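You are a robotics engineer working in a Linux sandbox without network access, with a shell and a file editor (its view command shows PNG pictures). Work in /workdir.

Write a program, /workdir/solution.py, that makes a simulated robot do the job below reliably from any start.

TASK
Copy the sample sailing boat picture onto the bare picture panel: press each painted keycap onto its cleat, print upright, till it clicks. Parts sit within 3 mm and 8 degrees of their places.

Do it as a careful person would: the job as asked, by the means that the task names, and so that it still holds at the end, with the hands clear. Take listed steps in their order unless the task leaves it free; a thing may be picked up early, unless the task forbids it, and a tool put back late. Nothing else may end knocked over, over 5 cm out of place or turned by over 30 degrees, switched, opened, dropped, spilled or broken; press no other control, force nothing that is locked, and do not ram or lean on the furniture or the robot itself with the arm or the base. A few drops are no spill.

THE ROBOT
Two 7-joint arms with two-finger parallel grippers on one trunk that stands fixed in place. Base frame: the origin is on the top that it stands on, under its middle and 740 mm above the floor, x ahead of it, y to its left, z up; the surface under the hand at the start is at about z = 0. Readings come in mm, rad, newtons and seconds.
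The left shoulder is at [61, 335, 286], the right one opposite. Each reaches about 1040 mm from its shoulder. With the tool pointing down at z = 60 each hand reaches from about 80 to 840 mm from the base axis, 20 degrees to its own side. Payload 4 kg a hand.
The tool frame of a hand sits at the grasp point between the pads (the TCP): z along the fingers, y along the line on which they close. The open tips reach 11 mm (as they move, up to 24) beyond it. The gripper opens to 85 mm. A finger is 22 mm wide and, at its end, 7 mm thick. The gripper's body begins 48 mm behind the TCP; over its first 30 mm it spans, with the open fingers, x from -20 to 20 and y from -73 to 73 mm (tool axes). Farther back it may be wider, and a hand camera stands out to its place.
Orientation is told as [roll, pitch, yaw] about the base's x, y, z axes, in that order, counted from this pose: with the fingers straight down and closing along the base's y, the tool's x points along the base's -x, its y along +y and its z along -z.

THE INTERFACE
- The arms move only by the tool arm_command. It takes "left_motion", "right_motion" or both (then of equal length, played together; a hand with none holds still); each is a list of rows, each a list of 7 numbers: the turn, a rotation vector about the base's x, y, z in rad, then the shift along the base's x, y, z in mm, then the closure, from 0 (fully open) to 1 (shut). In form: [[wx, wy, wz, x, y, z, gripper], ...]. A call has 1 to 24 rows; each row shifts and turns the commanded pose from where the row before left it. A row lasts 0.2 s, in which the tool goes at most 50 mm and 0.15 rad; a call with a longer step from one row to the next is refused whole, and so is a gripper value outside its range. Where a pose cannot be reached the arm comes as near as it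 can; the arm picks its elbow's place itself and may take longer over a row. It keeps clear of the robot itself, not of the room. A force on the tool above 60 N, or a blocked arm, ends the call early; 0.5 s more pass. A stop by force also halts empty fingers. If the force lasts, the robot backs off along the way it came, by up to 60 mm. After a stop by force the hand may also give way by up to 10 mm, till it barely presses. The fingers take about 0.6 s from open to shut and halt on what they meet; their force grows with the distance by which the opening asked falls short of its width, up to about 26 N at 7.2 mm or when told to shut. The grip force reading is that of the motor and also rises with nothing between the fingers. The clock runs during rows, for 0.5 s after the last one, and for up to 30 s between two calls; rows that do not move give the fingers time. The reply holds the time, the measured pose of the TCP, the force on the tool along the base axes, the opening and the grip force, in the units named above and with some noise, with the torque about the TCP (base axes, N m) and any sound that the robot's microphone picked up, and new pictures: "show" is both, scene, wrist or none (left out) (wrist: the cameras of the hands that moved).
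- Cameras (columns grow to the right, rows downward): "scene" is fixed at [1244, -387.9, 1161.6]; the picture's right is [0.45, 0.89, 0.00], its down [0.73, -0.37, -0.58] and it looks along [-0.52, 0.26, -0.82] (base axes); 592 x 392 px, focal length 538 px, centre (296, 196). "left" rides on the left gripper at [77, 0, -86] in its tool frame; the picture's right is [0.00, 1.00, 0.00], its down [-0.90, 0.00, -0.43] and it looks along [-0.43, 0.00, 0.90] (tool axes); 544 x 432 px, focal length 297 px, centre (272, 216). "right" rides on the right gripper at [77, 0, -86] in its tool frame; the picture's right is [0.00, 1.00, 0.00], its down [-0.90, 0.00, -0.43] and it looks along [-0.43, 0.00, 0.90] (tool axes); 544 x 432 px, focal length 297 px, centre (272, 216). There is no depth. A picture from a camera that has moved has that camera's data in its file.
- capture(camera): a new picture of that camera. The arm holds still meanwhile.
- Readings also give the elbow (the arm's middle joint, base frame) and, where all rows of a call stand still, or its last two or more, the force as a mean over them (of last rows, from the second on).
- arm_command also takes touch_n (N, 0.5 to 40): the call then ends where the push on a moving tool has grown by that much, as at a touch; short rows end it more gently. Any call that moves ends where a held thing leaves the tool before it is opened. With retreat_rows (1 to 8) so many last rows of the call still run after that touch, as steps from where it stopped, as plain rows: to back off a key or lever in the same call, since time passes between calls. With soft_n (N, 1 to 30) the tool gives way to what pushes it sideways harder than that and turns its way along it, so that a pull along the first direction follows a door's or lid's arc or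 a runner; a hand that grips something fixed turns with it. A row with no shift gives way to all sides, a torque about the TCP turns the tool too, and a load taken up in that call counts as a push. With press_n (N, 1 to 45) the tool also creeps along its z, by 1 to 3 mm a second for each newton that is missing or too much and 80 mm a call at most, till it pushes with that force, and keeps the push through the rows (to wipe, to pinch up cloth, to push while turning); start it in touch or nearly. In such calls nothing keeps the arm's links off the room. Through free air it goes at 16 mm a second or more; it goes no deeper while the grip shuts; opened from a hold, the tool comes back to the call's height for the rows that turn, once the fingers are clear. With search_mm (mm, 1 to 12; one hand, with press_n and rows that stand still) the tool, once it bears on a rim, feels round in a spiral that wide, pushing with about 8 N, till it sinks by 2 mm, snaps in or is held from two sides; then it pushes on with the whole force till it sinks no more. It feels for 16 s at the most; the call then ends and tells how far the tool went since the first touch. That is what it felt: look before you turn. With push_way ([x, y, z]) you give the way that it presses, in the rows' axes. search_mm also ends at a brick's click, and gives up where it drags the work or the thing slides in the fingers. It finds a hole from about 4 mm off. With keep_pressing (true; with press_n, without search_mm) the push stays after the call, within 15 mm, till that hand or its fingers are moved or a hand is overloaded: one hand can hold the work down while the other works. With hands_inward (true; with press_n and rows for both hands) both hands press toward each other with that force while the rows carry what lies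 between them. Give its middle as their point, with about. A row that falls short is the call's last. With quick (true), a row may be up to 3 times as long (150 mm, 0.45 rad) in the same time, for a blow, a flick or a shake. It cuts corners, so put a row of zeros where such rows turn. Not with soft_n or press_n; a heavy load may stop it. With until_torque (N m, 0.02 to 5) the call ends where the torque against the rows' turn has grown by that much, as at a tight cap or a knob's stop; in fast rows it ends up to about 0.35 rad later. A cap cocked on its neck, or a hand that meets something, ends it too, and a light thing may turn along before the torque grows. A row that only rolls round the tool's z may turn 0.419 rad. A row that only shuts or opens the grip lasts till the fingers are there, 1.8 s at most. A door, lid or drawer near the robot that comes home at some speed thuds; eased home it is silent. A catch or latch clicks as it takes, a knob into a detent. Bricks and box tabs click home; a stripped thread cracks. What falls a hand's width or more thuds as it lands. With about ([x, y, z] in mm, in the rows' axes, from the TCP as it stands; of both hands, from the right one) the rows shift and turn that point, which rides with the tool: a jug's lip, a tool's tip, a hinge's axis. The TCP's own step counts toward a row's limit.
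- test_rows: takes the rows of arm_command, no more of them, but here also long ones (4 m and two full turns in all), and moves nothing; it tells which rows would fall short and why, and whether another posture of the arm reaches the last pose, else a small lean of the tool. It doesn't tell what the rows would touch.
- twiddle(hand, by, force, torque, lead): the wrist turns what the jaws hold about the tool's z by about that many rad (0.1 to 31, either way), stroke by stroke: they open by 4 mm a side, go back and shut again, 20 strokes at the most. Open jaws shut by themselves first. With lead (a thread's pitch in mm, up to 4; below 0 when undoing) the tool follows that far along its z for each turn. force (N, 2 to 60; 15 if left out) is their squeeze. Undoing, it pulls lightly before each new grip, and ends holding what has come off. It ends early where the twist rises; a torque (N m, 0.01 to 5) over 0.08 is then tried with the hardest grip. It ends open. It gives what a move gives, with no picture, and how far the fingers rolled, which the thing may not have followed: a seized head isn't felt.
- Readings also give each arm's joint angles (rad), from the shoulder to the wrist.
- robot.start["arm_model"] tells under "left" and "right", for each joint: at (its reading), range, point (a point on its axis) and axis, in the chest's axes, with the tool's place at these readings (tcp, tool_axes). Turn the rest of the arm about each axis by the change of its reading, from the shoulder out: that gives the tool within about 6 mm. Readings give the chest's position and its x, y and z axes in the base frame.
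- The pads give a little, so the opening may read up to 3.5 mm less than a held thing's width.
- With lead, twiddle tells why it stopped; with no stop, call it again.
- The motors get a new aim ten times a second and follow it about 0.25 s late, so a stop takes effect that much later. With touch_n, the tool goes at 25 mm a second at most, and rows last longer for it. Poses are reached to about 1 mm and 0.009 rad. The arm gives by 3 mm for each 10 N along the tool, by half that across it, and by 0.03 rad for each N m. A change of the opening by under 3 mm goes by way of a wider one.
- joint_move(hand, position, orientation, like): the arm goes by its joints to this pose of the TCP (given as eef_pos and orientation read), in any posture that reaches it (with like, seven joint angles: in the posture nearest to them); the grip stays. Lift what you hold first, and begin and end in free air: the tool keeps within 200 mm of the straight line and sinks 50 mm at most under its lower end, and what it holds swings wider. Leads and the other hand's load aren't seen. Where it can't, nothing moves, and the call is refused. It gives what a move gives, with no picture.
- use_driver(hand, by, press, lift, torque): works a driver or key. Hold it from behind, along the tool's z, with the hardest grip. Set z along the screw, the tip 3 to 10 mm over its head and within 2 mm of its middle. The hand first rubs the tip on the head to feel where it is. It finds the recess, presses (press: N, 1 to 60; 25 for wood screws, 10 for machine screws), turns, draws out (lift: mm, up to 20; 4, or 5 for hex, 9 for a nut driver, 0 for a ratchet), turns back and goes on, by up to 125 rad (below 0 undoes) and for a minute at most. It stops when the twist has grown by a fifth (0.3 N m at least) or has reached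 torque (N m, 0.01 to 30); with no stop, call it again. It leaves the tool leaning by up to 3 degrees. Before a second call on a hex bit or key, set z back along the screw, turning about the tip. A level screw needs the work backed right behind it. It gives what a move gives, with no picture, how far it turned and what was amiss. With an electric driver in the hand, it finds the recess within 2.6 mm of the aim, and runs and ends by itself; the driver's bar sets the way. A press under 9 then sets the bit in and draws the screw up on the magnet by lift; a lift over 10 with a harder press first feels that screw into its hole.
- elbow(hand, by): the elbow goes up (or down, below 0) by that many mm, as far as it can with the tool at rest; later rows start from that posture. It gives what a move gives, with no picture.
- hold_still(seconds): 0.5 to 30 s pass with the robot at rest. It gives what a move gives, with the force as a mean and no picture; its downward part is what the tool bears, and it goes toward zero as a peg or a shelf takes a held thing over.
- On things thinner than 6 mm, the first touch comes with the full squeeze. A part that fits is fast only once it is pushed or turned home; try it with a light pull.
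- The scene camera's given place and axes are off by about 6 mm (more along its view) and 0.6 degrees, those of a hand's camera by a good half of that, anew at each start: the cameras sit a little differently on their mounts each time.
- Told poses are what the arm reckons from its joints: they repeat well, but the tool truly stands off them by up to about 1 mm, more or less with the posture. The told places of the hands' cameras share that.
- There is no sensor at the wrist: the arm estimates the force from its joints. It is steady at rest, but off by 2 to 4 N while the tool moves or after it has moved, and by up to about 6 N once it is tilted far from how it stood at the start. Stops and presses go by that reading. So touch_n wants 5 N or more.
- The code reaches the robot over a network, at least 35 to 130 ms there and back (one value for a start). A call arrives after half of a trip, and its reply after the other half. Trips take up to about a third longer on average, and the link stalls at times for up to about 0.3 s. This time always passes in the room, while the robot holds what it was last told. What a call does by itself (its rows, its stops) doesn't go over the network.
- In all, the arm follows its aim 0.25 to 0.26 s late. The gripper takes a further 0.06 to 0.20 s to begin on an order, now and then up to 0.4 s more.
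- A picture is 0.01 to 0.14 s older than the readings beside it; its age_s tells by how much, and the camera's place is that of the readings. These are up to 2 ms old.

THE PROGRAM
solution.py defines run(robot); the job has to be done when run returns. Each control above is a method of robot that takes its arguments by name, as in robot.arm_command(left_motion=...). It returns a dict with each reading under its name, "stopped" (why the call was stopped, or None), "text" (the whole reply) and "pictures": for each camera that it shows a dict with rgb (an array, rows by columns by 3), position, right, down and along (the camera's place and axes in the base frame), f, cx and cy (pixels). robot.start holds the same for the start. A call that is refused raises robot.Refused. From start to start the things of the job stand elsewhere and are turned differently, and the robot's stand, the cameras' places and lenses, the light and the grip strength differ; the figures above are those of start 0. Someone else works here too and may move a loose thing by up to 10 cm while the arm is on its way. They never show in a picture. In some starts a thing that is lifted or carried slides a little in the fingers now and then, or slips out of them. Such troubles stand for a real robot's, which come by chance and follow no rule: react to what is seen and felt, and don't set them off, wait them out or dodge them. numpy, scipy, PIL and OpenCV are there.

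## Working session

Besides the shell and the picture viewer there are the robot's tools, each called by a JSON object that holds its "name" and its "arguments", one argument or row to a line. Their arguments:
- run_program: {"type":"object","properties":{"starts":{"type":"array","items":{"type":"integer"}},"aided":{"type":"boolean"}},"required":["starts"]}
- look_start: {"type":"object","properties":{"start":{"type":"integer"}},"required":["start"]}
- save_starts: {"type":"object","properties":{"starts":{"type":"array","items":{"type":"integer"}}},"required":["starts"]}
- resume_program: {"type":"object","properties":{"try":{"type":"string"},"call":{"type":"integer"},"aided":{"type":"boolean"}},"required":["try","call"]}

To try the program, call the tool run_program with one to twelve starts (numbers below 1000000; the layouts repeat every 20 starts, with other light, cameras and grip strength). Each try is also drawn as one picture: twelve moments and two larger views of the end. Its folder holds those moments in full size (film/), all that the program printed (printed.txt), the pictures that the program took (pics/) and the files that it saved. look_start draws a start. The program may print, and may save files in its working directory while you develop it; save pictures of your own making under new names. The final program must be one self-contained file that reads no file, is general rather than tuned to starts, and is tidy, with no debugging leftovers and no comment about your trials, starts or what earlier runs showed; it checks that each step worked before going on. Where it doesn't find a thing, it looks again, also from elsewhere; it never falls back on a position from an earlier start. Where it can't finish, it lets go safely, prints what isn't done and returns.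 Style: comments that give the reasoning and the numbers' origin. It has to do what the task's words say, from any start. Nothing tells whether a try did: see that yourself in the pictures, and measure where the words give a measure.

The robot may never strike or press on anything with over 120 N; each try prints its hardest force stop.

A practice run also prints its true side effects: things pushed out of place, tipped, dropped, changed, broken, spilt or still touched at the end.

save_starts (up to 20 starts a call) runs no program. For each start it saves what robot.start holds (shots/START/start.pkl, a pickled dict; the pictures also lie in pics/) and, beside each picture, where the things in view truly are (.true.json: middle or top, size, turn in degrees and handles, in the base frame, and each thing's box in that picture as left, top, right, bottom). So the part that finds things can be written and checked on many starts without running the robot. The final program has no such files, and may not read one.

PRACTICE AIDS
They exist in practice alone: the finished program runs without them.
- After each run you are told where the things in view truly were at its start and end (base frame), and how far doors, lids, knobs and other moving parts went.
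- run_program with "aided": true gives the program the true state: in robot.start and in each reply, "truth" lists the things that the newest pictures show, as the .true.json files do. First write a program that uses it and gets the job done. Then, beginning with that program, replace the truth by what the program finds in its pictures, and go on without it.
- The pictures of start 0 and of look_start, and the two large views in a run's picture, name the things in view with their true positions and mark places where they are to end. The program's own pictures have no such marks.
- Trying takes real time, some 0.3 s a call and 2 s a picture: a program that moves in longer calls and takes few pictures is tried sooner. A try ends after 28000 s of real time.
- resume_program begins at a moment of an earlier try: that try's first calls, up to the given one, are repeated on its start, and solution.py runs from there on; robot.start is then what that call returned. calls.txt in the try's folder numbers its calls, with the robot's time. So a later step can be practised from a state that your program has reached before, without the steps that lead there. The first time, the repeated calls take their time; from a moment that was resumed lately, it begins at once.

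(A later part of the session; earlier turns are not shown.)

```bash
cd /workdir && cat src/30_panel.py src/40_caps.py
```

```text
# ---------------------------------------------------------------------------------------------
# Finding the panel, the sample and the board
# ---------------------------------------------------------------------------------------------

SAMPLE_SLOPE = np.radians(60)   # the sample is a like panel that leans back on an easel
SAMPLE_Z = 155.0                # height of the middle of its face
MAST = rectangle(2.0, 72.0, 0) + [0, 38.0, 0]       # painted on the face


def box_corners(half):
    return np.array(list(itertools.product((-1, 1), repeat=3))) * half


def frame_bars():
    """The four bars of the panel's rim as (middle, half size) in the panel's frame."""
    x, y = PANEL_SIZE[:2] / 2
    w, h = FRAME_WIDTH / 2, FRAME_HEIGHT / 2
    return ([(np.array([s * (x - w), 0, h]), np.array([w, y, h])) for s in (-1, 1)]
            + [(np.array([0, s * (y - w), h]), np.array([x, w, h])) for s in (-1, 1)])


def pattern_score(views, points, pattern):
    """Rates poses of a thing by how well the yellowness at its points follows a pattern."""
    def score(origins, axes):
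        total = weight = 0
        for view in views:
            pixels = project_many(view, origins, axes, points)
            seen = view.shows(pixels)
            total += seen.mean(1) * correlation(sample(view.yellowness, pixels), pattern, seen, 5.0)
            weight += seen.mean(1)
        return total / np.maximum(weight, 0.3)      # a glimpse of a corner proves little

    return score


def panel_score(views, filled):
    """Rates poses of a panel, with keycaps on the filled slots, by where it should be orange."""
    random = np.random.default_rng(0)
    points = np.c_[random.uniform(-1, 1, (2500, 2)) * (PANEL_SIZE[:2] / 2 + 2), np.zeros(2500)]
    pattern = np.ones(len(points), np.float32)
    patches = [(middle, half, FRAME_HEIGHT) for middle, half in frame_bars()]
    patches.append((MAST.mean(0), np.ptp(MAST, axis=0) / 2, 0))
    for slot in SLOTS:
        inset, height = (0, CAP_HEIGHT / 2) if slot in filled else (CLEAT_INSET, CLEAT_HEIGHT / 2)
        patches.append((seat(slot).origin, cap_half(slot.kind) - inset, height))
    for middle, half, height in patches:
        covered = np.all(np.abs(points - middle)[:, :2] < half[:2], axis=1)
        points[covered, 2], pattern[covered] = height, 0
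    pattern[np.any(np.abs(points[:, :2]) > PANEL_SIZE[:2] / 2, axis=1)] = 0
    return pattern_score(views, points, pattern)


def orange_patches(view):
    """Outlines of the large orange patches of a picture, in pixels."""
    hue, saturation, value = cv2.split(cv2.cvtColor(view.rgb, cv2.COLOR_RGB2HSV))
    orange = ((hue > 10) & (hue < 28) & (saturation > 130) & (value > 70)).astype(np.uint8)
    orange = cv2.morphologyEx(orange, cv2.MORPH_OPEN, np.ones((3, 3), np.uint8))
    outlines, _ = cv2.findContours(orange, cv2.RETR_EXTERNAL, cv2.CHAIN_APPROX_SIMPLE)
    largest = sorted(outlines, key=cv2.contourArea, reverse=True)[:3]
    return [outline[:, 0] for outline in largest if cv2.contourArea(outline) > 600]


def spot_panel(views, filled):
    """Rough pose of the panel with no guess to start from, and its rating."""
    guesses = []
    for view in views:
        for outline in orange_patches(view):
            flat = view.on_plane(outline, FACE_Z)[:, :2].astype(np.float32)
            (x, y), size, degrees = cv2.minAreaRect(flat)
            if max(size) < 1.15 * PANEL_SIZE[1]:        # the sample, laid flat so, is far longer
                # A part may be hidden, so the patch's middle need not be the panel's.
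                shifts = range(-45, 46, 15)
                guesses += [level(x + dx, y + dy, FACE_Z, np.radians(degrees + 90 * quarter))
                            for dx in shifts for dy in shifts for quarter in range(2)]
    if not guesses:
        return None, 0.0
    score = panel_score(views, filled)
    best = guesses[np.argmax(rate(score, guesses))]
    # The outline is the same after half a turn; only the cleats tell the two apart.
    return max((climb(score, best @ level(0, 0, 0, yaw), [8, 8, 0, 0, 0, 0.05], 9, 60)
                for yaw in (0, np.pi)), key=lambda result: result[1])


def spot_sample(view, side):
    """Pose of the sample, which stands along the wall and faces the table, and its rating."""
    facing = about_z(np.pi * (side < 0)) @ about_x(SAMPLE_SLOPE)
    guesses = [Pose([x, side * y, SAMPLE_Z], facing)
               for x in range(340, 720, 12) for y in range(240, 410, 12)]
    score = panel_score([view], SLOTS)
    return climb(score, guesses[np.argmax(rate(score, guesses))], [8, 8, 0, 0, 0, 0.05], 9, 60)


def panel_solids(filled):
    return ([seat(slot).outer(cap_corners(slot.kind)) if slot in filled else cleat_corners(slot)
             for slot in SLOTS] + [MAST])


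def spot_board(views, panel, side):
    """Pose of the board's top, from its border: it is less yellow than the table around it."""
    half = BOARD_SIZE[:2] / 2
    flat = np.random.default_rng(0).uniform(-1, 1, (5000, 2)) * (half + 30)
    beyond = np.max(np.abs(flat) - half, axis=1)
    # The panel and the sample may hide the middle of the long sides.
    used = (beyond > -30) & (np.abs(flat[:, 0]) > 220)
    points = np.c_[flat, -BOARD_SIZE[2] * (beyond > 0)][used]
    pattern = (beyond[used] > 0).astype(np.float32)
    score = pattern_score(views, points, pattern)
    guesses = [level(panel.origin[0] + dx, panel.origin[1] + dy, BOARD_SIZE[2], np.pi * (side < 0))
               for dx in range(-140, 141, 20) for dy in range(-100, 101, 20)]
    board, rating = climb(score, guesses[np.argmax(rate(score, guesses))], [8, 8, 0, 0, 0, 0.03], 8, 50)
    solid = np.vstack([rectangle(*half, 0), rectangle(*half, -BOARD_SIZE[2])])
    return fit_outlines(views, board, [solid], (5, 3, 2))[0], rating


# ---------------------------------------------------------------------------------------------
# Finding keycaps
# ---------------------------------------------------------------------------------------------

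# The bold type of the prints: each letter's width and strokes, in hundredths of an em.
LETTERS = {
    "B": (72, "14,0 14,63 45,63 56,57 56,46 45,37 14,37 47,36 60,27 60,14 48,6 14,6"),
    "C": (72, "62,53 52,62 35,64 18,56 11,35 18,13 35,5 52,7 63,18"),
    "E": (67, "56,63 14,63 14,6 57,6 | 14,35 52,35"),
    "R": (72, "14,0 14,69 14,63 46,63 59,56 59,41 46,32 14,32 | 42,32 62,0"),
    "S": (67, "54,55 45,63 24,64 13,55 15,43 50,31 57,20 48,6 22,5 10,15"),
    "T": (54, "7,63 54,63 | 30,63 30,0"),
    "W": (94, "6,73 26,0 47,69 68,0 88,73"),
    "X": (67, "7,75 63,-6 | 60,75 4,-6"),
    "a": (56, "12,41 17,48 34,48 42,38 43,6 50,4 | 42,29 20,28 10,18 12,7 24,4 41,16"),
    "b": (61, "14,0 14,69 | 15,38 26,48 42,47 50,34 50,18 42,5 26,4 15,14"),
    "c": (56, "45,40 38,48 22,48 11,36 11,16 22,4 38,4 46,13"),
    "e": (56, "11,28 46,28 42,43 29,49 15,43 11,28 14,10 29,4 44,10"),
    "f": (33, "16,0 16,62 22,67 28,67 | 7,48 27,48"),
    "h": (61, "14,0 14,69 | 15,34 28,48 42,47 48,36 48,0"),
    "i": (28, "14,0 14,47 | 14,67 14,68"),
    "k": (56, "14,0 14,69 | 44,49 17,24 | 28,30 48,0"),
    "n": (61, "14,0 14,47 | 15,34 28,48 42,47 48,36 48,0"),
    "p": (61, "14,-15 14,47 | 15,38 26,48 42,47 50,34 50,18 42,5 26,4 15,14"),
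    "r": (39, "14,0 14,47 | 15,32 24,46 32,48"),
    "s": (56, "44,42 35,49 19,48 11,39 17,30 40,23 45,14 36,4 19,4 10,11"),
    "t": (33, "17,59 16,10 21,4 26,4 | 7,48 26,48"),
}
STROKE_WIDTH, LETTER_HEIGHT = 13, 69

# A keycap's faces (underside, top, four sides) and edges, by the numbers of its corners.
CAP_FACES = ((3, 2, 1, 0), (4, 5, 6, 7), (0, 1, 5, 4), (1, 2, 6, 5), (2, 3, 7, 6), (3, 0, 4, 7))
CAP_EDGES = np.array([pair for pair in itertools.combinations(range(8), 2)
                      if sum(set(pair) <= set(face) for face in CAP_FACES) == 2])
EDGE_FACES = np.array([[set(edge) <= set(face) for edge in CAP_EDGES] for face in CAP_FACES], int)
ON_ITS_SIDE = np.pi / 2 + np.arctan(CAP_TAPER / CAP_HEIGHT)
RESTING_TILTS = (0.0, ON_ITS_SIDE, np.pi)
PATCH_LIKENESS = 0.6

Cap = namedtuple("Cap", "kind pose rating")
Blob = namedtuple("Blob", "paint pixel hull")
Fit = namedtuple("Fit", "kind pose evidence")


def grid(us, vs):
    return np.array(list(itertools.product(us, vs)))


def print_pattern(kind):
    """Points on a keycap's top and how bright its print makes them."""
    canvas, left, baseline = np.zeros((200, 400), np.uint8), 60, 65
    for letter in kind.legend:
        width, strokes = LETTERS[letter]
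        for stroke in strokes.split("|"):
            points = np.array([point.split(",") for point in stroke.split()], np.int32)
            cv2.polylines(canvas, [points + np.int32([left, baseline])], False, 255, STROKE_WIDTH - 1)
        left += width
    canvas[baseline + LETTER_HEIGHT:] = 0           # strokes end square, which tells X from X on its side
    if "p" not in kind.legend:
        canvas[:baseline] = 0
    x, y, width, height = cv2.boundingRect(canvas)
    reach = np.minimum(cap_half(kind)[:2] - CAP_TAPER - 0.8, [width * kind.em / 200 + 1.5, 5.5])
    step = 0.45 if len(kind.legend) == 1 else 0.7
    flat = grid(np.arange(-reach[0], reach[0], step), np.arange(-reach[1], reach[1], step))
    blurred = cv2.GaussianBlur(canvas / np.float32(255), (0, 0), 4)         # as a camera shows it
    ink = sample(blurred, flat * 100 / kind.em + [x + (width - 1) / 2, y + (height - 1) / 2])
    return np.c_[flat, np.full(len(flat), CAP_HEIGHT / 2)], -ink if kind.paint == "white" else ink


@cache
class Likeness:
    """Rates how well poses of one kind of keycap explain a picture, in mm2 of evidence."""

    EDGE_STEPS = np.linspace(0.12, 0.88, 7, dtype=np.float32)[:, None]
    EDGE_WORTH = 2.5            # an edge counts as a strip of paint so many mm wide
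    PRINT_WORTH = 2.5           # and a print as so many times its area

    def __init__(self, kind):
        self.kind, self.corners = kind, cap_corners(kind)
        skin, self.face_of, areas, normals = [], [], [], []
        for number, face in enumerate(CAP_FACES):
            a, b, c, d = self.corners[list(face)]
            counts = [int(np.clip(length(side) / 3, 4, 14)) for side in (b - a, d - a)]
            u, v = grid(*[(np.arange(n) + 0.5) / n for n in counts]).T[..., None]
            skin.append((1 - v) * (a + u * (b - a)) + v * (d + u * (c - d)))
            across = np.cross(c - a, d - b) / 2
            normals.append(across / length(across))
            areas += [length(across) / len(u)] * len(u)
            self.face_of += [number] * len(u)
        self.skin, self.areas, self.normals = np.vstack(skin), np.array(areas), np.array(normals)
        self.middles = self.corners[np.array(CAP_FACES)].mean(1)
        x, y, z = cap_half(kind)
        flat = grid(np.linspace(0.8 - x, x - 0.8, 14), np.linspace(0.8 - y, y - 0.8, 12))
        rim = np.any(np.abs(flat) > [x - 2.5, y - 2.5], axis=1)
        # Patterns by face: the light rim round the hollow underside, and the print on top.
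        self.patterns = [(np.c_[flat, np.full(len(flat), -z)], rim.astype(np.float32), 2 * x * y)]
        # How far white passes for the paint: by half where there may be glare, fully on the print.
        top = np.array(self.face_of) == 1
        self.pallor = 0.5 * top
        if kind.legend:
            points, ink = print_pattern(kind)
            self.patterns.append((points, ink, self.PRINT_WORTH * np.prod(np.ptp(points[:, :2], axis=0))))
            self.pallor[top & (np.abs(self.skin[:, 0]) < points[:, 0].max())] = 1

    def weigh(self, view, origins, axes, patterns=True):
        """The evidence for each pose, and the most that there could be."""
        eye = np.einsum("nij,ni->nj", axes, view.camera.origin - origins)[:, None] - self.middles
        facing = np.maximum(np.sum(eye * self.normals, 2) / np.linalg.norm(eye, axis=2), 0)

        pixels = project_many(view, origins, axes, self.skin)
        paint = sample(view.paints[self.kind.paint], pixels)
        paint = paint + self.pallor * sample(view.paints["white"], pixels)
        if self.kind.paint == "white":      # its steep faces take on the colour of the ground
            paint = np.maximum(paint, 0.3 * (axes[:, 2] @ self.normals.T < 0.3)[:, self.face_of])
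        area = facing[:, self.face_of] * self.areas * view.shows(pixels)
        evidence, most = np.sum(area * (2 * np.minimum(paint, 1) - 1), 1), area.sum(1)

        ends = project_many(view, origins, axes, self.corners)[:, CAP_EDGES]
        along = ends[:, :, 1] - ends[:, :, 0]
        pixels = ends[:, :, :1] + self.EDGE_STEPS * along[:, :, None]
        span = np.linalg.norm(along, axis=2, keepdims=True) + 1e-6
        u, v = along[..., :1] / span, along[..., 1:] / span
        uu, uv, vv = np.moveaxis(sample(view.creases, pixels), -1, 0)
        faces_seen = ((facing > 0.05) @ EDGE_FACES)[..., None]
        millimetres = span * np.linalg.norm(eye[:, :1], axis=2, keepdims=True) / view.focal
        area = self.EDGE_WORTH * millimetres / len(self.EDGE_STEPS) * (faces_seen > 0) * view.shows(pixels)
        evidence += np.sum(area * (uu * v * v - 2 * uv * u * v + vv * u * u - 0.15), (1, 2))
        most += 0.85 * area.sum((1, 2))

        for face, (points, pattern, worth) in enumerate(self.patterns if patterns else ()):
            if facing[:, face].any():
                pixels = project_many(view, origins, axes, points)
                seen = view.shows(pixels, 0)
                area = worth * facing[:, face] * seen.mean(1)
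                evidence += area * (correlation(sample(view.tones[0], pixels), pattern, seen, 0.05) - 0.25)
                most += 0.75 * area
        return evidence, most

    def score(self, views, patterns=True):
        return lambda origins, axes: sum(self.weigh(view, origins, axes, patterns)[0] for view in views)

    def rating(self, view, pose):
        """The share of the possible evidence that one pose has; a mere glimpse rates low."""
        evidence, most = self.weigh(view, pose.origin[None], pose.axes[None])
        return float(evidence[0] / max(most[0], self.areas.sum() / 4))


def find_blobs(view):
    """Patches of paint, large enough to be a good part of a keycap."""
    blobs, coloured = [], np.zeros(view.rgb.shape[:2], np.uint8)
    for paint, likeness in view.paints.items():
        # White comes last, as the prints on the other paints are white too.
        mask = ((likeness > PATCH_LIKENESS) & (coloured == 0)).astype(np.uint8)
        mask = cv2.morphologyEx(mask, cv2.MORPH_OPEN, np.ones((2, 2), np.uint8))
        mask = cv2.morphologyEx(mask, cv2.MORPH_CLOSE, np.ones((5, 5), np.uint8))
        for outline in cv2.findContours(mask, cv2.RETR_EXTERNAL, cv2.CHAIN_APPROX_SIMPLE)[0]:
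            hull = cv2.convexHull(outline)
            pixel = np.array(cv2.minAreaRect(hull)[0])
            scale = view.camera.inner(view.on_plane(pixel, CAP_HEIGHT))[2] / view.focal
            if cv2.contourArea(outline) > max(20, 45 / scale ** 2):
                blobs.append(Blob(paint, pixel, hull[:, 0]))
                cv2.fillConvexPoly(coloured, hull, 1)
                cv2.polylines(coloured, [hull], True, 1, 4)
    return blobs


def resting(kind, view, pixel, height, axes):
    """The pose in which a keycap, turned so and seen at this pixel, touches ground of that height."""
    return Pose(view.on_plane(pixel, height - np.min(cap_corners(kind) @ axes[2])), axes)


def leaning(kind, view, pose, ground):
    """Poses that look like this one but have tipped off an edge nearby, less and more steeply."""
    angles = np.radians(np.arange(0, 360, 5))
    ring = np.c_[np.cos(angles), np.sin(angles), 0 * angles]
    heights = ground(pose.origin + (length(cap_half(kind)) + 3) * ring)
    steps = [(np.ptp(heights), heights @ ring / length(heights @ ring))] if np.ptp(heights) else []
    if heights.max() >= FACE_Z:         # a cleat or the frame may be on any side
        steps += [(CLEAT_HEIGHT, uphill) for uphill in ring[::18]]
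    for (step, uphill), part in itertools.product(steps, (0.95, 0.6)):
        span = part * np.ptp(pose.outer(cap_corners(kind)) @ uphill)
        axes = turn(np.arcsin(min(step / span, 0.8)) * np.cross(uphill, UP)) @ pose.axes
        foot = FACE_Z if step == CLEAT_HEIGHT else heights.min()
        yield resting(kind, view, view.project(pose.origin), foot, axes)


def tumbled(kind, views, pixel, height):
    """Of poses every way round, some 10 degrees apart, the few that look most like a patch."""
    axes = Rotation.random(1500, np.random.default_rng(0)).as_matrix()
    middles = height - np.min(axes[:, 2] @ cap_corners(kind).T, axis=1, keepdims=True)
    poses = list(map(Pose, views[0].on_plane(pixel, middles), axes))
    return [poses[i] for i in np.argsort(-rate(Likeness(kind).score(views, patterns=False), poses))[:4]]


def turned_alike(kind, pose):
    """The poses that give the same shape, but another way up of the print."""
    count = 4 if kind.units == 1 else 2
    return [pose @ level(0, 0, 0, 2 * np.pi * k / count) for k in range(count)]


def head_up(views, pose):
    """Of an X's two poses half a turn apart, the one that has its narrower end at the head.

    The ends differ by half a mm, which shows only with the print fitted to each view by itself
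    and with allowance for glare that slopes across it.
    """
    points, ink, _ = Likeness(KEY_X).patterns[1]
    basis = np.linalg.qr(np.c_[points, points * ink[:, None]])[0]

    def fit(view, start):
        def score(origins, axes):
            shades = sample(view.tones[0], project_many(view, origins, axes, points))
            return -np.log(np.var(shades - shades @ basis @ basis.T, axis=1) + 1e-6)

        return climb(score, start, [0.4, 0.4, 0, 0, 0, 0.03], 8, 40)[1]

    return max(turned_alike(KEY_X, pose)[::2], key=lambda start: sum(fit(view, start) for view in views))


def slide(kind, views, pose):
    """The best fit of a keycap's bare shape that sliding it on the level gives."""
    reach = 1.0 + 0.06 * cap_half(kind)[0]
    score = Likeness(kind).score(views, patterns=False)
    return Fit(kind, *climb(score, pose, [reach, reach, 0, 0, 0, 0.08], 8, 40))


def read_print(kind, views, pose, spread):
    """Refine a fit of the bare shape by the print, which also tells which way round it is."""
    score = Likeness(kind).score(views)
    pose, _ = max((climb(score, guess, spread, 4, 30) for guess in turned_alike(kind, pose)),
                  key=lambda result: result[1])
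    return Fit(kind, *climb(score, pose, spread, 7, 40))


def doubted(fit, doubt):
    """A fit with that share of its evidence taken off, and a little more if it is overturned."""
    return fit._replace(evidence=fit.evidence - (doubt + 0.06 * (fit.pose.tilt > 1)) * abs(fit.evidence))


def grounded(fit, ground):
    """A level fit, doubted if the keycap would topple there or cuts into an edge."""
    corners = cap_corners(fit.kind)
    lowest = fit.pose.outer(corners)[:, 2].min()
    under_middle = ground(fit.pose.origin + rectangle(3, 3, 0)).max()
    under_body = ground(fit.pose.outer(corners * (1 - 3 / cap_half(fit.kind)))).max()
    return doubted(fit, 0 if under_middle > lowest - 1 and under_body < lowest + 1 else 0.2)


def level_fits(kind, views, pixel, height, scope):
    """Fits of the bare shape as it rests at that height on each of its faces."""
    steps = range(-scope, scope + 1, 3)
    shifts = [np.r_[shift, 0] for shift in grid(steps, steps) if length(shift) <= scope]
    for tilt in RESTING_TILTS:
        turned = [resting(kind, views[0], pixel, height, about_z(yaw) @ about_x(tilt))
                  for yaw in np.radians(np.arange(0, 180, 10))]
        guesses = [pose.shifted(shift) for pose in turned for shift in shifts]
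        guess = guesses[np.argmax(rate(Likeness(kind).score(views, patterns=False), guesses))]
        # On its side, a keycap looks much alike after a half or a quarter turn, but is not.
        count = len(turned_alike(kind, guess)) if tilt == ON_ITS_SIDE else 1
        for k in range(count):
            yield slide(kind, views, Pose(guess.origin, about_z(2 * np.pi * k / count) @ guess.axes))


def tipped_fit(kind, views, start, angle, ground):
    """The fit found by tipping a pose by about that angle; None if it bears on nothing."""
    tipping = min(1, 20 / cap_half(kind)[0])
    rising = 10 * (len(views) > 1)          # a single view cannot tell the height
    spread = angle * np.array([6, 6, rising, tipping, tipping, 0.4 * tipping])
    pose, _ = climb(Likeness(kind).score(views, patterns=False), start, spread, 12, 60)
    # More freedom always fits a little better, so it has to win by a margin.
    fit = doubted(read_print(kind, views, pose, [0.4, 0.4, 0.5, 0.04, 0.04, 0.02]), 0.08)
    corners = fit.pose.outer(cap_corners(kind))
    beneath = ground(corners)
    gap = np.min(corners[:, 2] - beneath)
    if beneath.max() >= FACE_Z:             # there it may bear on a cleat or on another keycap
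        return fit if -3 < gap < 4 + CAP_HEIGHT else None
    return fit._replace(pose=fit.pose.shifted(-0.7 * gap * UP)) if -3 < gap < 4 else None


def fit_cap(views, paint, pixel, ground, scope=3):
    """The keycap that best explains a patch in the first view, with its middle within scope of it.

    ground gives the heights under points.
    """
    view, levels = views[0], (0, BOARD_SIZE[2], FACE_Z, PICTURE_Z)
    around = np.vstack([rectangle(15, 15, 0), rectangle(5, 5, 0)])
    levels = [z for z in levels if z in ground(view.on_plane(pixel, z + CAP_HEIGHT / 2) + around)] or levels
    kinds = [kind for kind in KINDS if kind.paint == paint]
    rough = sorted((grounded(fit, ground) for kind in kinds for z in levels
                    for fit in level_fits(kind, views, pixel, z, scope)), key=lambda fit: -fit.evidence)
    upright = [fit for fit in rough if fit.pose.tilt < 1][:2]
    overturned = [fit for fit in rough if fit.pose.tilt > 1][:4]
    fits = [grounded(read_print(kind, views, pose, [0.5, 0.5, 0, 0, 0, 0.03]), ground)
            for kind, pose, _ in upright + overturned]
    if len(views) > 1 or levels[-1] >= FACE_Z or scope > 3:
        # It takes two views to tell how a keycap leans, but a lost or fallen one is likely to.
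        starts = [(kind, pose, 0.25) for kind, pose, _ in upright + overturned[:1]]
        starts += [(kind, slide(kind, views, tipped).pose, 0.1)
                   for kind, pose, _ in upright[:1] + overturned[:1]
                   for tipped in leaning(kind, view, pose, ground)]
        starts += [(kind, pose, 0.2) for kind in kinds if kind != SPACE
                   for pose in tumbled(kind, views, pixel, levels[0])]
        fits += filter(None, (tipped_fit(kind, views, pose, angle, ground) for kind, pose, angle in starts))
    kind, pose, _ = max(fits, key=lambda fit: fit.evidence)
    if kind == KEY_X:
        pose = head_up(views, pose)
    # Glare may spoil one view, but each has to show the keycap.
    ratings = [Likeness(kind).rating(view, pose) for view in views]
    return Cap(kind, pose, min(np.mean(ratings), 1.6 * min(ratings)))


def paint_share(view, kind, pose):
    """How much of a keycap at this pose shows its paint; it bears a pose that is some mm off."""
    return float(np.mean(sample(view.paints[kind.paint], view.project(pose.outer(Likeness(kind).skin)))))


def fit_held(view, kind, tool, grip):
    """A held keycap's pose in the tool's frame, and its rating.

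    Between the pads it can only slide and swing in their plane. The hand's shadow hides its
    paint there, so this goes by the print and by the three edges that run from pad to pad.
    One picture cannot tell how deep it sits as well: that stays as given.
    """
    x, _, z = cap_half(kind)
    near = np.sign(grip.axes[0, 0])         # the end that faces the camera
    edges = np.array([[near * along, across, height] for across in np.linspace(-5, 5, 7)
                      for along, height in ((x, -z), (x - CAP_TAPER, z), (CAP_TAPER - x, z))])
    slides, swings = grid(np.arange(-9, 9.1, 0.2), np.arange(-0.3, 0.31, 0.01)).T
    origins = grip.origin + np.outer(slides, grip.axes[:, 0])
    axes = turn(np.outer(swings, [0, 1, 0])) @ grip.axes
    pixels = project_many(view, tool.outer(origins), tool.axes @ axes, edges)
    ratings = sample(view.creases, pixels)[..., 2].mean(1)
    # Of poses that fit alike, the least changed one wins.
    values = ratings - 0.04 * np.log1p((slides / 2) ** 2) - 0.08 * np.log1p((swings / 0.04) ** 2)
    if kind.legend:
        best = np.argsort(-values)[:500]
        points, ink, _ = Likeness(kind).patterns[1]
        shades = sample(view.tones[0], project_many(view, tool.outer(origins[best]), tool.axes @ axes[best], points))
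        values[best] += 0.5 * np.maximum(correlation(shades, ink, np.ones_like(shades), 0.05), 0)
    best = np.argmax(values)
    return Pose(origins[best], axes[best]), float(ratings[best])
```

```bash
cd /workdir && cat src/50_arm.py src/55_hold.py
```

```text
# ---------------------------------------------------------------------------------------------
# Room for the hand, and the arms
# ---------------------------------------------------------------------------------------------

FULL_OPENING = 85.0
PAD_HALF_WIDTH = 11.0
FINGERS_DOWN = np.diag([-1.0, 1.0, -1.0])           # the tool's axes at roll = pitch = yaw = 0
WRIST_BEHIND = 309.5            # from the TCP back to the wrist's middle, by the arm model
WRIST_RANGE = (262.0, 722.0)    # from the shoulder; the elbow's stops lie at 245 and 735
JOINT_MARGIN = 0.08             # four times the error of the foreseen joint angles
LEEWAY = 4.0                    # slack that a move may use up to leave a tight spot, and ends with
LINK_RADII = np.array([65, 75, 88, 60, 55, 55, 55, 60])     # upper arm, wide elbow, forearm
JOINT_SWEEP = np.array([2.5, 2, 1, 1.5, 1, 1, 1.05])        # about how fast each joint uses up a row
ROW_SHIFT, ROW_TURN = 45.0, 0.14                    # a little under the limits of a row
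# A finger's thickness at heights above its tip, from the hand camera's picture of it.
FINGER_PROFILE = ((0, 7.5), (4, 8), (9, 12), (15, 13), (22, 14), (30, 16), (38, 21))
# The rest of the hand as balls (x, y, z, radius) in the tool's frame: linkage, body, camera, wrist.
HAND_BALLS = np.array([[0, -53, -55, 21], [0, 53, -55, 21], [0, -25, -66, 24], [0, 25, -66, 24],
                       [0, -45, -85, 25], [0, 45, -85, 25], [0, 0, -105, 44], [0, 0, -145, 46],
                       [82, 0, -98, 32], [0, 0, -195, 80], [0, 0, -255, 55], [0, 0, -310, 65]], float)
# Balls round the fingertips, shut and open.
TIP_BALLS = np.array([[0, 0, 18, 22], [0, 48, 3, 14], [0, -48, 3, 14]], float)
NO_LOAD = np.zeros((0, 4))


class Setback(Exception):
    """A step did not work out; the job goes on from a new look."""


def tool_axes(yaw, pitch=0.0, roll=0.0):
    """A positive pitch leans the hand about its closing line so that its camera rises."""
    return about_z(yaw) @ about_y(pitch) @ about_x(roll) @ FINGERS_DOWN


def tool_angles(axes):
    return Rotation.from_matrix(axes @ FINGERS_DOWN).as_euler("ZYX")


def tip_reach(opening):
    """How far the tips stand beyond the TCP: on their 57 mm links 11 when open, 24.2 at most."""
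    return 24.2 - 57.0 + np.sqrt(57.0 ** 2 - (opening / 2 - 6.0) ** 2)


def hand_balls(opening):
    """The whole hand as rows of x, y, z, radius; the fingers are points on their skin."""
    tip = tip_reach(opening)
    fingers = [[x, side * (opening / 2 + out), tip - height, 0]
               for side in (-1, 1) for height, thickness in FINGER_PROFILE
               for out in (0, thickness) for x in np.linspace(-1, 1, 5) * PAD_HALF_WIDTH]
    knuckles = [[0, side * (opening / 2 + 16), tip - 52, 15] for side in (-1, 1)]
    return np.vstack([fingers, knuckles, HAND_BALLS])


class Obstacles:
    """The table top and a list of boxes, each (pose, half size)."""

    def __init__(self, boxes):
        self.origins = np.array([pose.origin for pose, _ in boxes])[:, None]
        self.axes = np.array([pose.axes for pose, _ in boxes])
        self.halves = np.array([half for _, half in boxes], float)[:, None]

    def gap(self, points, radii=0.0, table=True):
        """Least distance of these balls from any obstacle; below 0 where they overlap."""
        beyond = np.abs((points - self.origins) @ self.axes) - self.halves
        distance = (np.linalg.norm(np.maximum(beyond, 0), axis=2) + np.minimum(beyond.max(2), 0)).min(0)
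        if table:
            distance = np.minimum(distance, points[:, 2])
        return float(np.min(distance - radii, initial=np.inf))

    def hand_gap(self, tool, balls, table=True):
        return self.gap(tool.outer(balls[:, :3]), balls[:, 3], table)


def steps_between(start, goal, shift=ROW_SHIFT):
    """Poses a row apart on the straight way to a goal."""
    first = tool_angles(start.axes)
    change = wrap(tool_angles(goal.axes) - first)
    way = goal.origin - start.origin
    swing = np.hypot(abs(change[0]) + abs(change[2]), change[1])
    count = max(1, int(np.ceil(max(length(way) / shift, swing / ROW_TURN))))
    return [Pose(start.origin + part * way, tool_axes(*(first + part * change)))
            for part in np.arange(1, count + 1) / count]


def steps_along(poses):
    return [step for a, b in zip(poses, poses[1:]) if not a.near(b, 0.01, 0.001)
            for step in steps_between(a, b)]


class Arm:
    """One arm: its readings, what it can reach, and its commands."""

    def __init__(self, robot, name):
        self.robot, self.name = robot, name
        self.side = 1 if name == "left" else -1
        self.calibration = Calibration()
        model = robot.start["arm_model"][name]
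        chest = Pose(robot.start["chest position"], np.transpose(robot.start["chest axes"]))
        self.model_angles = np.array(model["at"])
        self.model_points = chest.outer(model["point"])
        self.model_axes = np.array([chest.axes @ a / length(a) for a in model["axis"]])
        self.model_tool = chest @ Pose(model["tcp"], np.transpose(model["tool_axes"]))
        self.limits = np.array(model["range"])
        # The wrist stays bent downward: straight it is singular, and flipped the camera nears the forearm.
        self.limits[4], self.limits[5, 0] = (-1.5, 1.5), 0.15
        self.shoulder = self.model_points[1]
        self.clicks = 0
        self.load = NO_LOAD
        self.read(robot.start)
        self.asked_opening = min(self.opening, FULL_OPENING)

    def read(self, reply):
        roll, pitch, yaw = reply[self.name + "_orientation"]
        self.tool = Pose(reply[self.name + "_eef_pos"], tool_axes(yaw, pitch, roll))
        self.joints = np.array(reply[self.name + "_joint angles"])
        self.opening = reply[self.name + "_opening"]
        heard = str(reply.get("heard"))     # a keycap snaps onto its cleat, and pops off it
        self.clicks += heard.count("snap") + heard.count("click") - heard.count("pop")

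    def chain(self, joints):
        """The tool's pose, and a point on and the direction of each joint's axis."""
        link = Pose(np.zeros(3))
        points, axes = [], []
        rotations = turn(self.model_axes * (joints - self.model_angles)[:, None])
        for point, axis, rotation in zip(self.model_points, self.model_axes, rotations):
            points.append(link.outer(point))
            axes.append(link.axes @ axis)
            link = link @ Pose(point - rotation @ point, rotation)
        return link @ self.model_tool, np.array(points), np.array(axes)

    def step_toward(self, joints, goal, free=np.ones(7)):
        """The least change of the free joints that takes the tool to a goal close by.

        That is how the robot follows rows; it weighs a shift of a metre like a turn of a radian.
        """
        tool, points, axes = self.chain(joints)
        jacobian = np.vstack([np.cross(axes, tool.origin - points).T / 1000, axes.T]) * free
        miss = np.r_[(goal.origin - tool.origin) / 1000, cv2.Rodrigues(goal.axes @ tool.axes.T)[0][:, 0]]
        return jacobian.T @ np.linalg.solve(jacobian @ jacobian.T + 1e-5 * np.eye(6), miss)

    def aloft(self, tool):
        """This pose, raised till the hand and its load pass over all that lies on the table."""
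        balls = np.vstack([HAND_BALLS, TIP_BALLS, self.load])
        lowest = np.min(tool.outer(balls[:, :3])[:, 2] - balls[:, 3])
        return tool.shifted(UP * max(0, PICTURE_Z + 10 - lowest))

    def stretch(self, tool):
        return length(tool.outer([0, 0, -WRIST_BEHIND]) - self.shoulder)

    def reaches(self, tool):
        return WRIST_RANGE[0] < self.stretch(tool) < WRIST_RANGE[1]

    def slack(self, joints, room):
        """How far each joint is from its margin (in 0.01 rad), and the arm and the hand from the room."""
        tool, points, _ = self.chain(joints)
        ends = np.minimum(joints - self.limits[:, 0], self.limits[:, 1] - joints)
        links = np.vstack([np.linspace(points[1], points[3], 6)[3:], np.linspace(points[3], points[5], 6)[1:]])
        return np.r_[100 * (ends - JOINT_MARGIN), room.gap(links, LINK_RADII),
                     room.hand_gap(tool, HAND_BALLS), room.hand_gap(tool, self.load, table=False)]

    def foresee(self, steps, room, joints):
        """The joints after these steps, or None if they meet a joint's end or the room."""
        least = np.minimum(self.slack(joints, room) - LEEWAY, 0)
        for step in steps:
            for _ in range(2):
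                change = self.step_toward(joints, step)
                if np.abs(change).max() > 0.6:      # near a singular posture
                    return None
                joints = joints + change
            if np.abs(change).max() > 0.1 or np.any(self.slack(joints, room) < least):
                return None
        return joints

    def postures(self, goal):
        """Joints for a pose: first with the elbow straight up, then swung aside by the third joint."""
        out = goal.outer([0, 0, -WRIST_BEHIND]) - self.shoulder
        heading = np.arctan2(out[1], out[0]) * np.sign(self.model_axes[0, 2])
        joints = np.array([heading, 0.6, 0, 1.5, 0, 1.0, 0])
        for swing in (0, 0.3, -0.3, 0.6, -0.6, 0.9, -0.9):
            joints[2] = swing
            for _ in range(40):
                change = self.step_toward(joints, goal, free=np.arange(7) != 2)
                joints = wrap(joints + change / max(1, np.abs(change).max() / 0.4))
                if np.abs(change).max() < 1e-3:
                    yield joints.copy()
                    break

    def arc(self, postures):
        """Postures close together on the joints' straight way from each of these to the next."""
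        return [joints for a, b in zip(postures, postures[1:])
                for joints in np.linspace(a, b, 2 + int(length((b - a) * JOINT_SWEEP) / ROW_TURN))[1:]]

    def can_swing(self, postures, room):
        """Whether the joints can run straight through these postures with the hand aloft."""
        least = np.minimum(self.slack(postures[0], room) - LEEWAY, 0)
        return all(np.all(self.slack(joints, room) >= least) and self.aloft(tool).near(tool, 5, 1)
                   for joints in self.arc(postures) for tool in self.chain(joints)[:1])

    def swing(self, joints):
        """Go to a posture by the joints, which is slow but undoes any twist; tells if it went."""
        tool = self.chain(joints)[0]
        try:
            reply = self.robot.joint_move(hand=self.name, position=tool.origin.tolist(), like=joints.tolist(),
                                          orientation=tool_angles(tool.axes)[::-1].tolist())
        except self.robot.Refused:
            return False
        self.read(reply)
        if reply["stopped"]:
            raise Setback(f"the {self.name} arm stopped: {reply['stopped']}")
        return True

    def boxes(self, joints):
        """The arm and its hand as obstacles to the other arm."""
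        tool, points, _ = self.chain(joints)
        boxes = [(tool @ Pose([0, 0, -160]), [105, 105, 185])]
        for a, b in ((points[1], points[3]), (points[3], points[5])):
            along = Rotation.align_vectors([b - a], [UP])[0].as_matrix()
            boxes.append((Pose((a + b) / 2, along), [55, 55, length(b - a) / 2 + 45]))
        return boxes

    def command(self, rows, **options):
        """Send rows in as few calls as may be; gives the last reply and why it ended early."""
        show = options.pop("show", None)
        for first in range(0, len(rows), 24):
            if show and first + 24 >= len(rows):
                options["show"] = show
            try:
                reply = self.robot.arm_command(
                    **{self.name + "_motion": rows[first:first + 24]}, **options)
            except self.robot.Refused as refusal:
                raise Setback(f"the {self.name} arm refused a move: {refusal}")
            self.read(reply)
            short = [key for key in reply if key.startswith(self.name + " hand")]
            ended = reply["stopped"] or (short[0] if short else None)
            if ended:
                break
        return reply, ended

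    def rows(self, steps, opening=None, rest=0):
        """Rows from the measured pose through the steps, and rest more that stand still."""
        if opening is not None:
            self.asked_opening, self.load = opening, NO_LOAD
        closure = float(np.clip(1 - self.asked_opening / FULL_OPENING, 0, 1))
        rows = [[*Rotation.from_matrix(b.axes @ a.axes.T).as_rotvec().tolist(),
                 *(b.origin - a.origin).tolist(), closure]
                for a, b in zip([self.tool] + steps, steps)]
        return rows + [[0.0] * 6 + [closure]] * rest

    def move(self, steps, opening=None, rest=0, **options):
        reply, ended = self.command(self.rows(steps, opening, rest), **options)
        if ended:
            raise Setback(f"the {self.name} arm stopped: {ended}")
        return reply

    def look(self, steps=(), opening=None):
        """Move and take a picture; the rest lets the arm settle, as a picture is up to 0.14 s old."""
        reply = self.move(list(steps), opening, rest=2, show="wrist")
        return View(reply["pictures"][self.name], self.calibration, self.opening)

    def settle(self, goal):
        """Go to a goal close by and take out the mm or so by which the arm misses its aim.

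        It overshoots small moves by half a mm, so only a part of each miss is ordered.
        """
        self.move(steps_between(self.tool, goal, shift=20), rest=1)
        for _ in range(3):
            miss = goal.origin - self.tool.origin
            if length(miss[:2]) < 0.6 and self.tool.near(goal, 1.5, 0.015):
                break
            self.move([goal.shifted(-0.35 * miss)], rest=1)

    def feel(self, shift, newtons, step, back=0.0):
        """Go by shift, in rows of that step, till the push has grown so much, and then back off.

        Gives how far short it stopped. Where the push stays lower, the arm is left wound up
        like a spring by that much; that is taken back too, or the hand would jump ahead later.
        """
        goal, way = self.tool.shifted(shift), shift / length(shift)
        _, ended = self.command(self.rows(steps_between(self.tool, goal, step)), touch_n=newtons)
        short = (goal.origin - self.tool.origin) @ way
        if not ended:
            back += short
        if back > 1.5:
            self.move([self.tool.shifted(-back * way)])
        return short

    def set_fingers(self, opening):
        self.move([], opening, rest=2)


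# ---------------------------------------------------------------------------------------------
# Ways to hold a keycap and to set it down
# ---------------------------------------------------------------------------------------------

TIP_CLEARANCE = 3.5             # the fingertips stay so far above a keycap's lower edge
STAND_OFF = 48.0                # back from a hold, the keycap is in full view between the fingers
LEANS = (0, 0.2, -0.2, 0.35, -0.35, 0.5, -0.5, 0.65, -0.65, 0.8, 0.95)      # the camera dips below 0

# tool: where the hand takes it; grip: the keycap's pose in the tool's frame; width: between the
# shut fingers; opening: on the way in; fair: it can go onto its cleat as it is held.
Hold = namedtuple("Hold", "tool grip width opening cost fair")


def backed_off(tool, distance=STAND_OFF):
    return tool @ Pose([0, 0, -distance])


def holds(cap):
    """All ways to take a keycap. The plainest, from above across its middle, costs least.

    Leaning lets the hand reach farther or turn a keycap over. Where the fingers cannot stand
    square to it either, they come askew and square it up as they shut.
    """
    half, axes = cap_half(cap.kind), cap.pose.axes
    upright = cap.pose.tilt < 0.8
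    vertical = int(np.argmax(np.abs(axes[2])))
    down = -np.sign(axes[2, vertical]) * axes[:, vertical]
    for index, sign in itertools.product({0, 1, 2} - {vertical}, (1, -1)):
        width, across = 2 * half[index], sign * axes[:, index]
        if width > 60:
            continue
        along, spare = np.cross(down, across), max(half[3 - index - vertical] - 10, 3)
        yaw, slope = np.arctan2(-across[0], across[1]), np.arcsin(across[2])
        askew = [(slope, 0)] + [(slope / 2, 0), (0, 0)] * int(abs(slope) > 0.1)
        askew += [(0, skew) for skew in (0.3, -0.3, 0.55, -0.55, 0.75, -0.75) if abs(skew) < spare / 8]
        for (roll, skew), lean in itertools.product(askew, LEANS):
            tool = about_z(yaw + skew) @ about_x(roll) @ about_y(lean) @ FINGERS_DOWN
            hinge = np.cross(across, tool[:, 1])
            amiss = np.arcsin(min(length(hinge), 1))
            squared = turn(hinge * amiss / max(length(hinge), 1e-9))
            slant = np.arcsin(tool[:, 2] @ squared @ along)
            # A slanting pad grips with its low corner, so that goes toward the keycap's middle.
            depth = half[vertical] - TIP_CLEARANCE - max(PAD_HALF_WIDTH * abs(np.sin(slant)) - 1, 0)
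            ahead = (6 if upright else 2) * np.clip(slant / 0.5, -1, 1)
            opening = width / np.cos(amiss) + 2 * PAD_HALF_WIDTH * np.tan(abs(skew))
            for slide in np.array([0, 0.5, -0.5, 1, -1]) * spare:
                tips = cap.pose.origin + slide * along + squared @ (depth * down + ahead * along)
                pose = Pose(tips - tip_reach(width - 2) * tool[:, 2], tool)
                held = Pose(cap.pose.origin + slide * (along - squared @ along), squared @ axes)
                fair = upright and index == 1 and amiss < 0.15 and abs(slant) < 0.37 and abs(slide) < 9
                cost = (0.4 * abs(lean) + 0.6 * abs(slant) * upright + 1.5 * amiss
                        + 0.3 * abs(slide) / spare)
                yield Hold(pose, pose.inverse() @ held, width, opening, cost, fair)


def with_room(hold, obstacles):
    """The hold with the fingers as wide and as deep as the things around allow, or None."""
    for lift, margin in itertools.product((0, 1.5, 3, 4.5), (7, 4.5, 2.5)):
        tool, opening = hold.tool.shifted(lift * UP), hold.opening + 2 * margin
        stages = [(tool, opening), (tool, hold.width - 2), (backed_off(tool, 15), opening),
                  (backed_off(tool, 30), opening), (backed_off(tool), FULL_OPENING)]
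        if all(obstacles.hand_gap(pose, hand_balls(width)) > 1.5 for pose, width in stages):
            return hold._replace(tool=tool, grip=tool.inverse() @ hold.tool @ hold.grip, opening=opening)
    return None


def set_down_leans(kind, grip):
    """(cost, pitch, roll) of the hand for setting down a keycap, the best outcome first.

    Let go within 30 degrees of lying on a face, it mostly settles on that face.
    Each quarter turn that is then still needed to bring its print up counts against the lean.
    """
    pitches = np.arange(-0.7, 1.06, 0.05)
    leans = [(pitch, 0.0) for pitch in pitches]
    ups = np.c_[np.sin(pitches), np.zeros(len(pitches)), -np.cos(pitches)] @ grip.axes
    options = []
    for face, quarters in enumerate((0, 2, 1, 1, 1, 1)):
        if face in (3, 5) and kind.units > 1:       # it would not stand on its end
            continue
        off = np.arccos(np.clip(-ups @ Likeness(kind).normals[face], -1, 1))
        costs = 3 * quarters + 2 * off + 3 * np.maximum(pitches - 0.85, 0)
        options += [(cost, *lean) for cost, lean, angle in zip(costs, leans, off) if angle < 0.52]
    return sorted(options)
```

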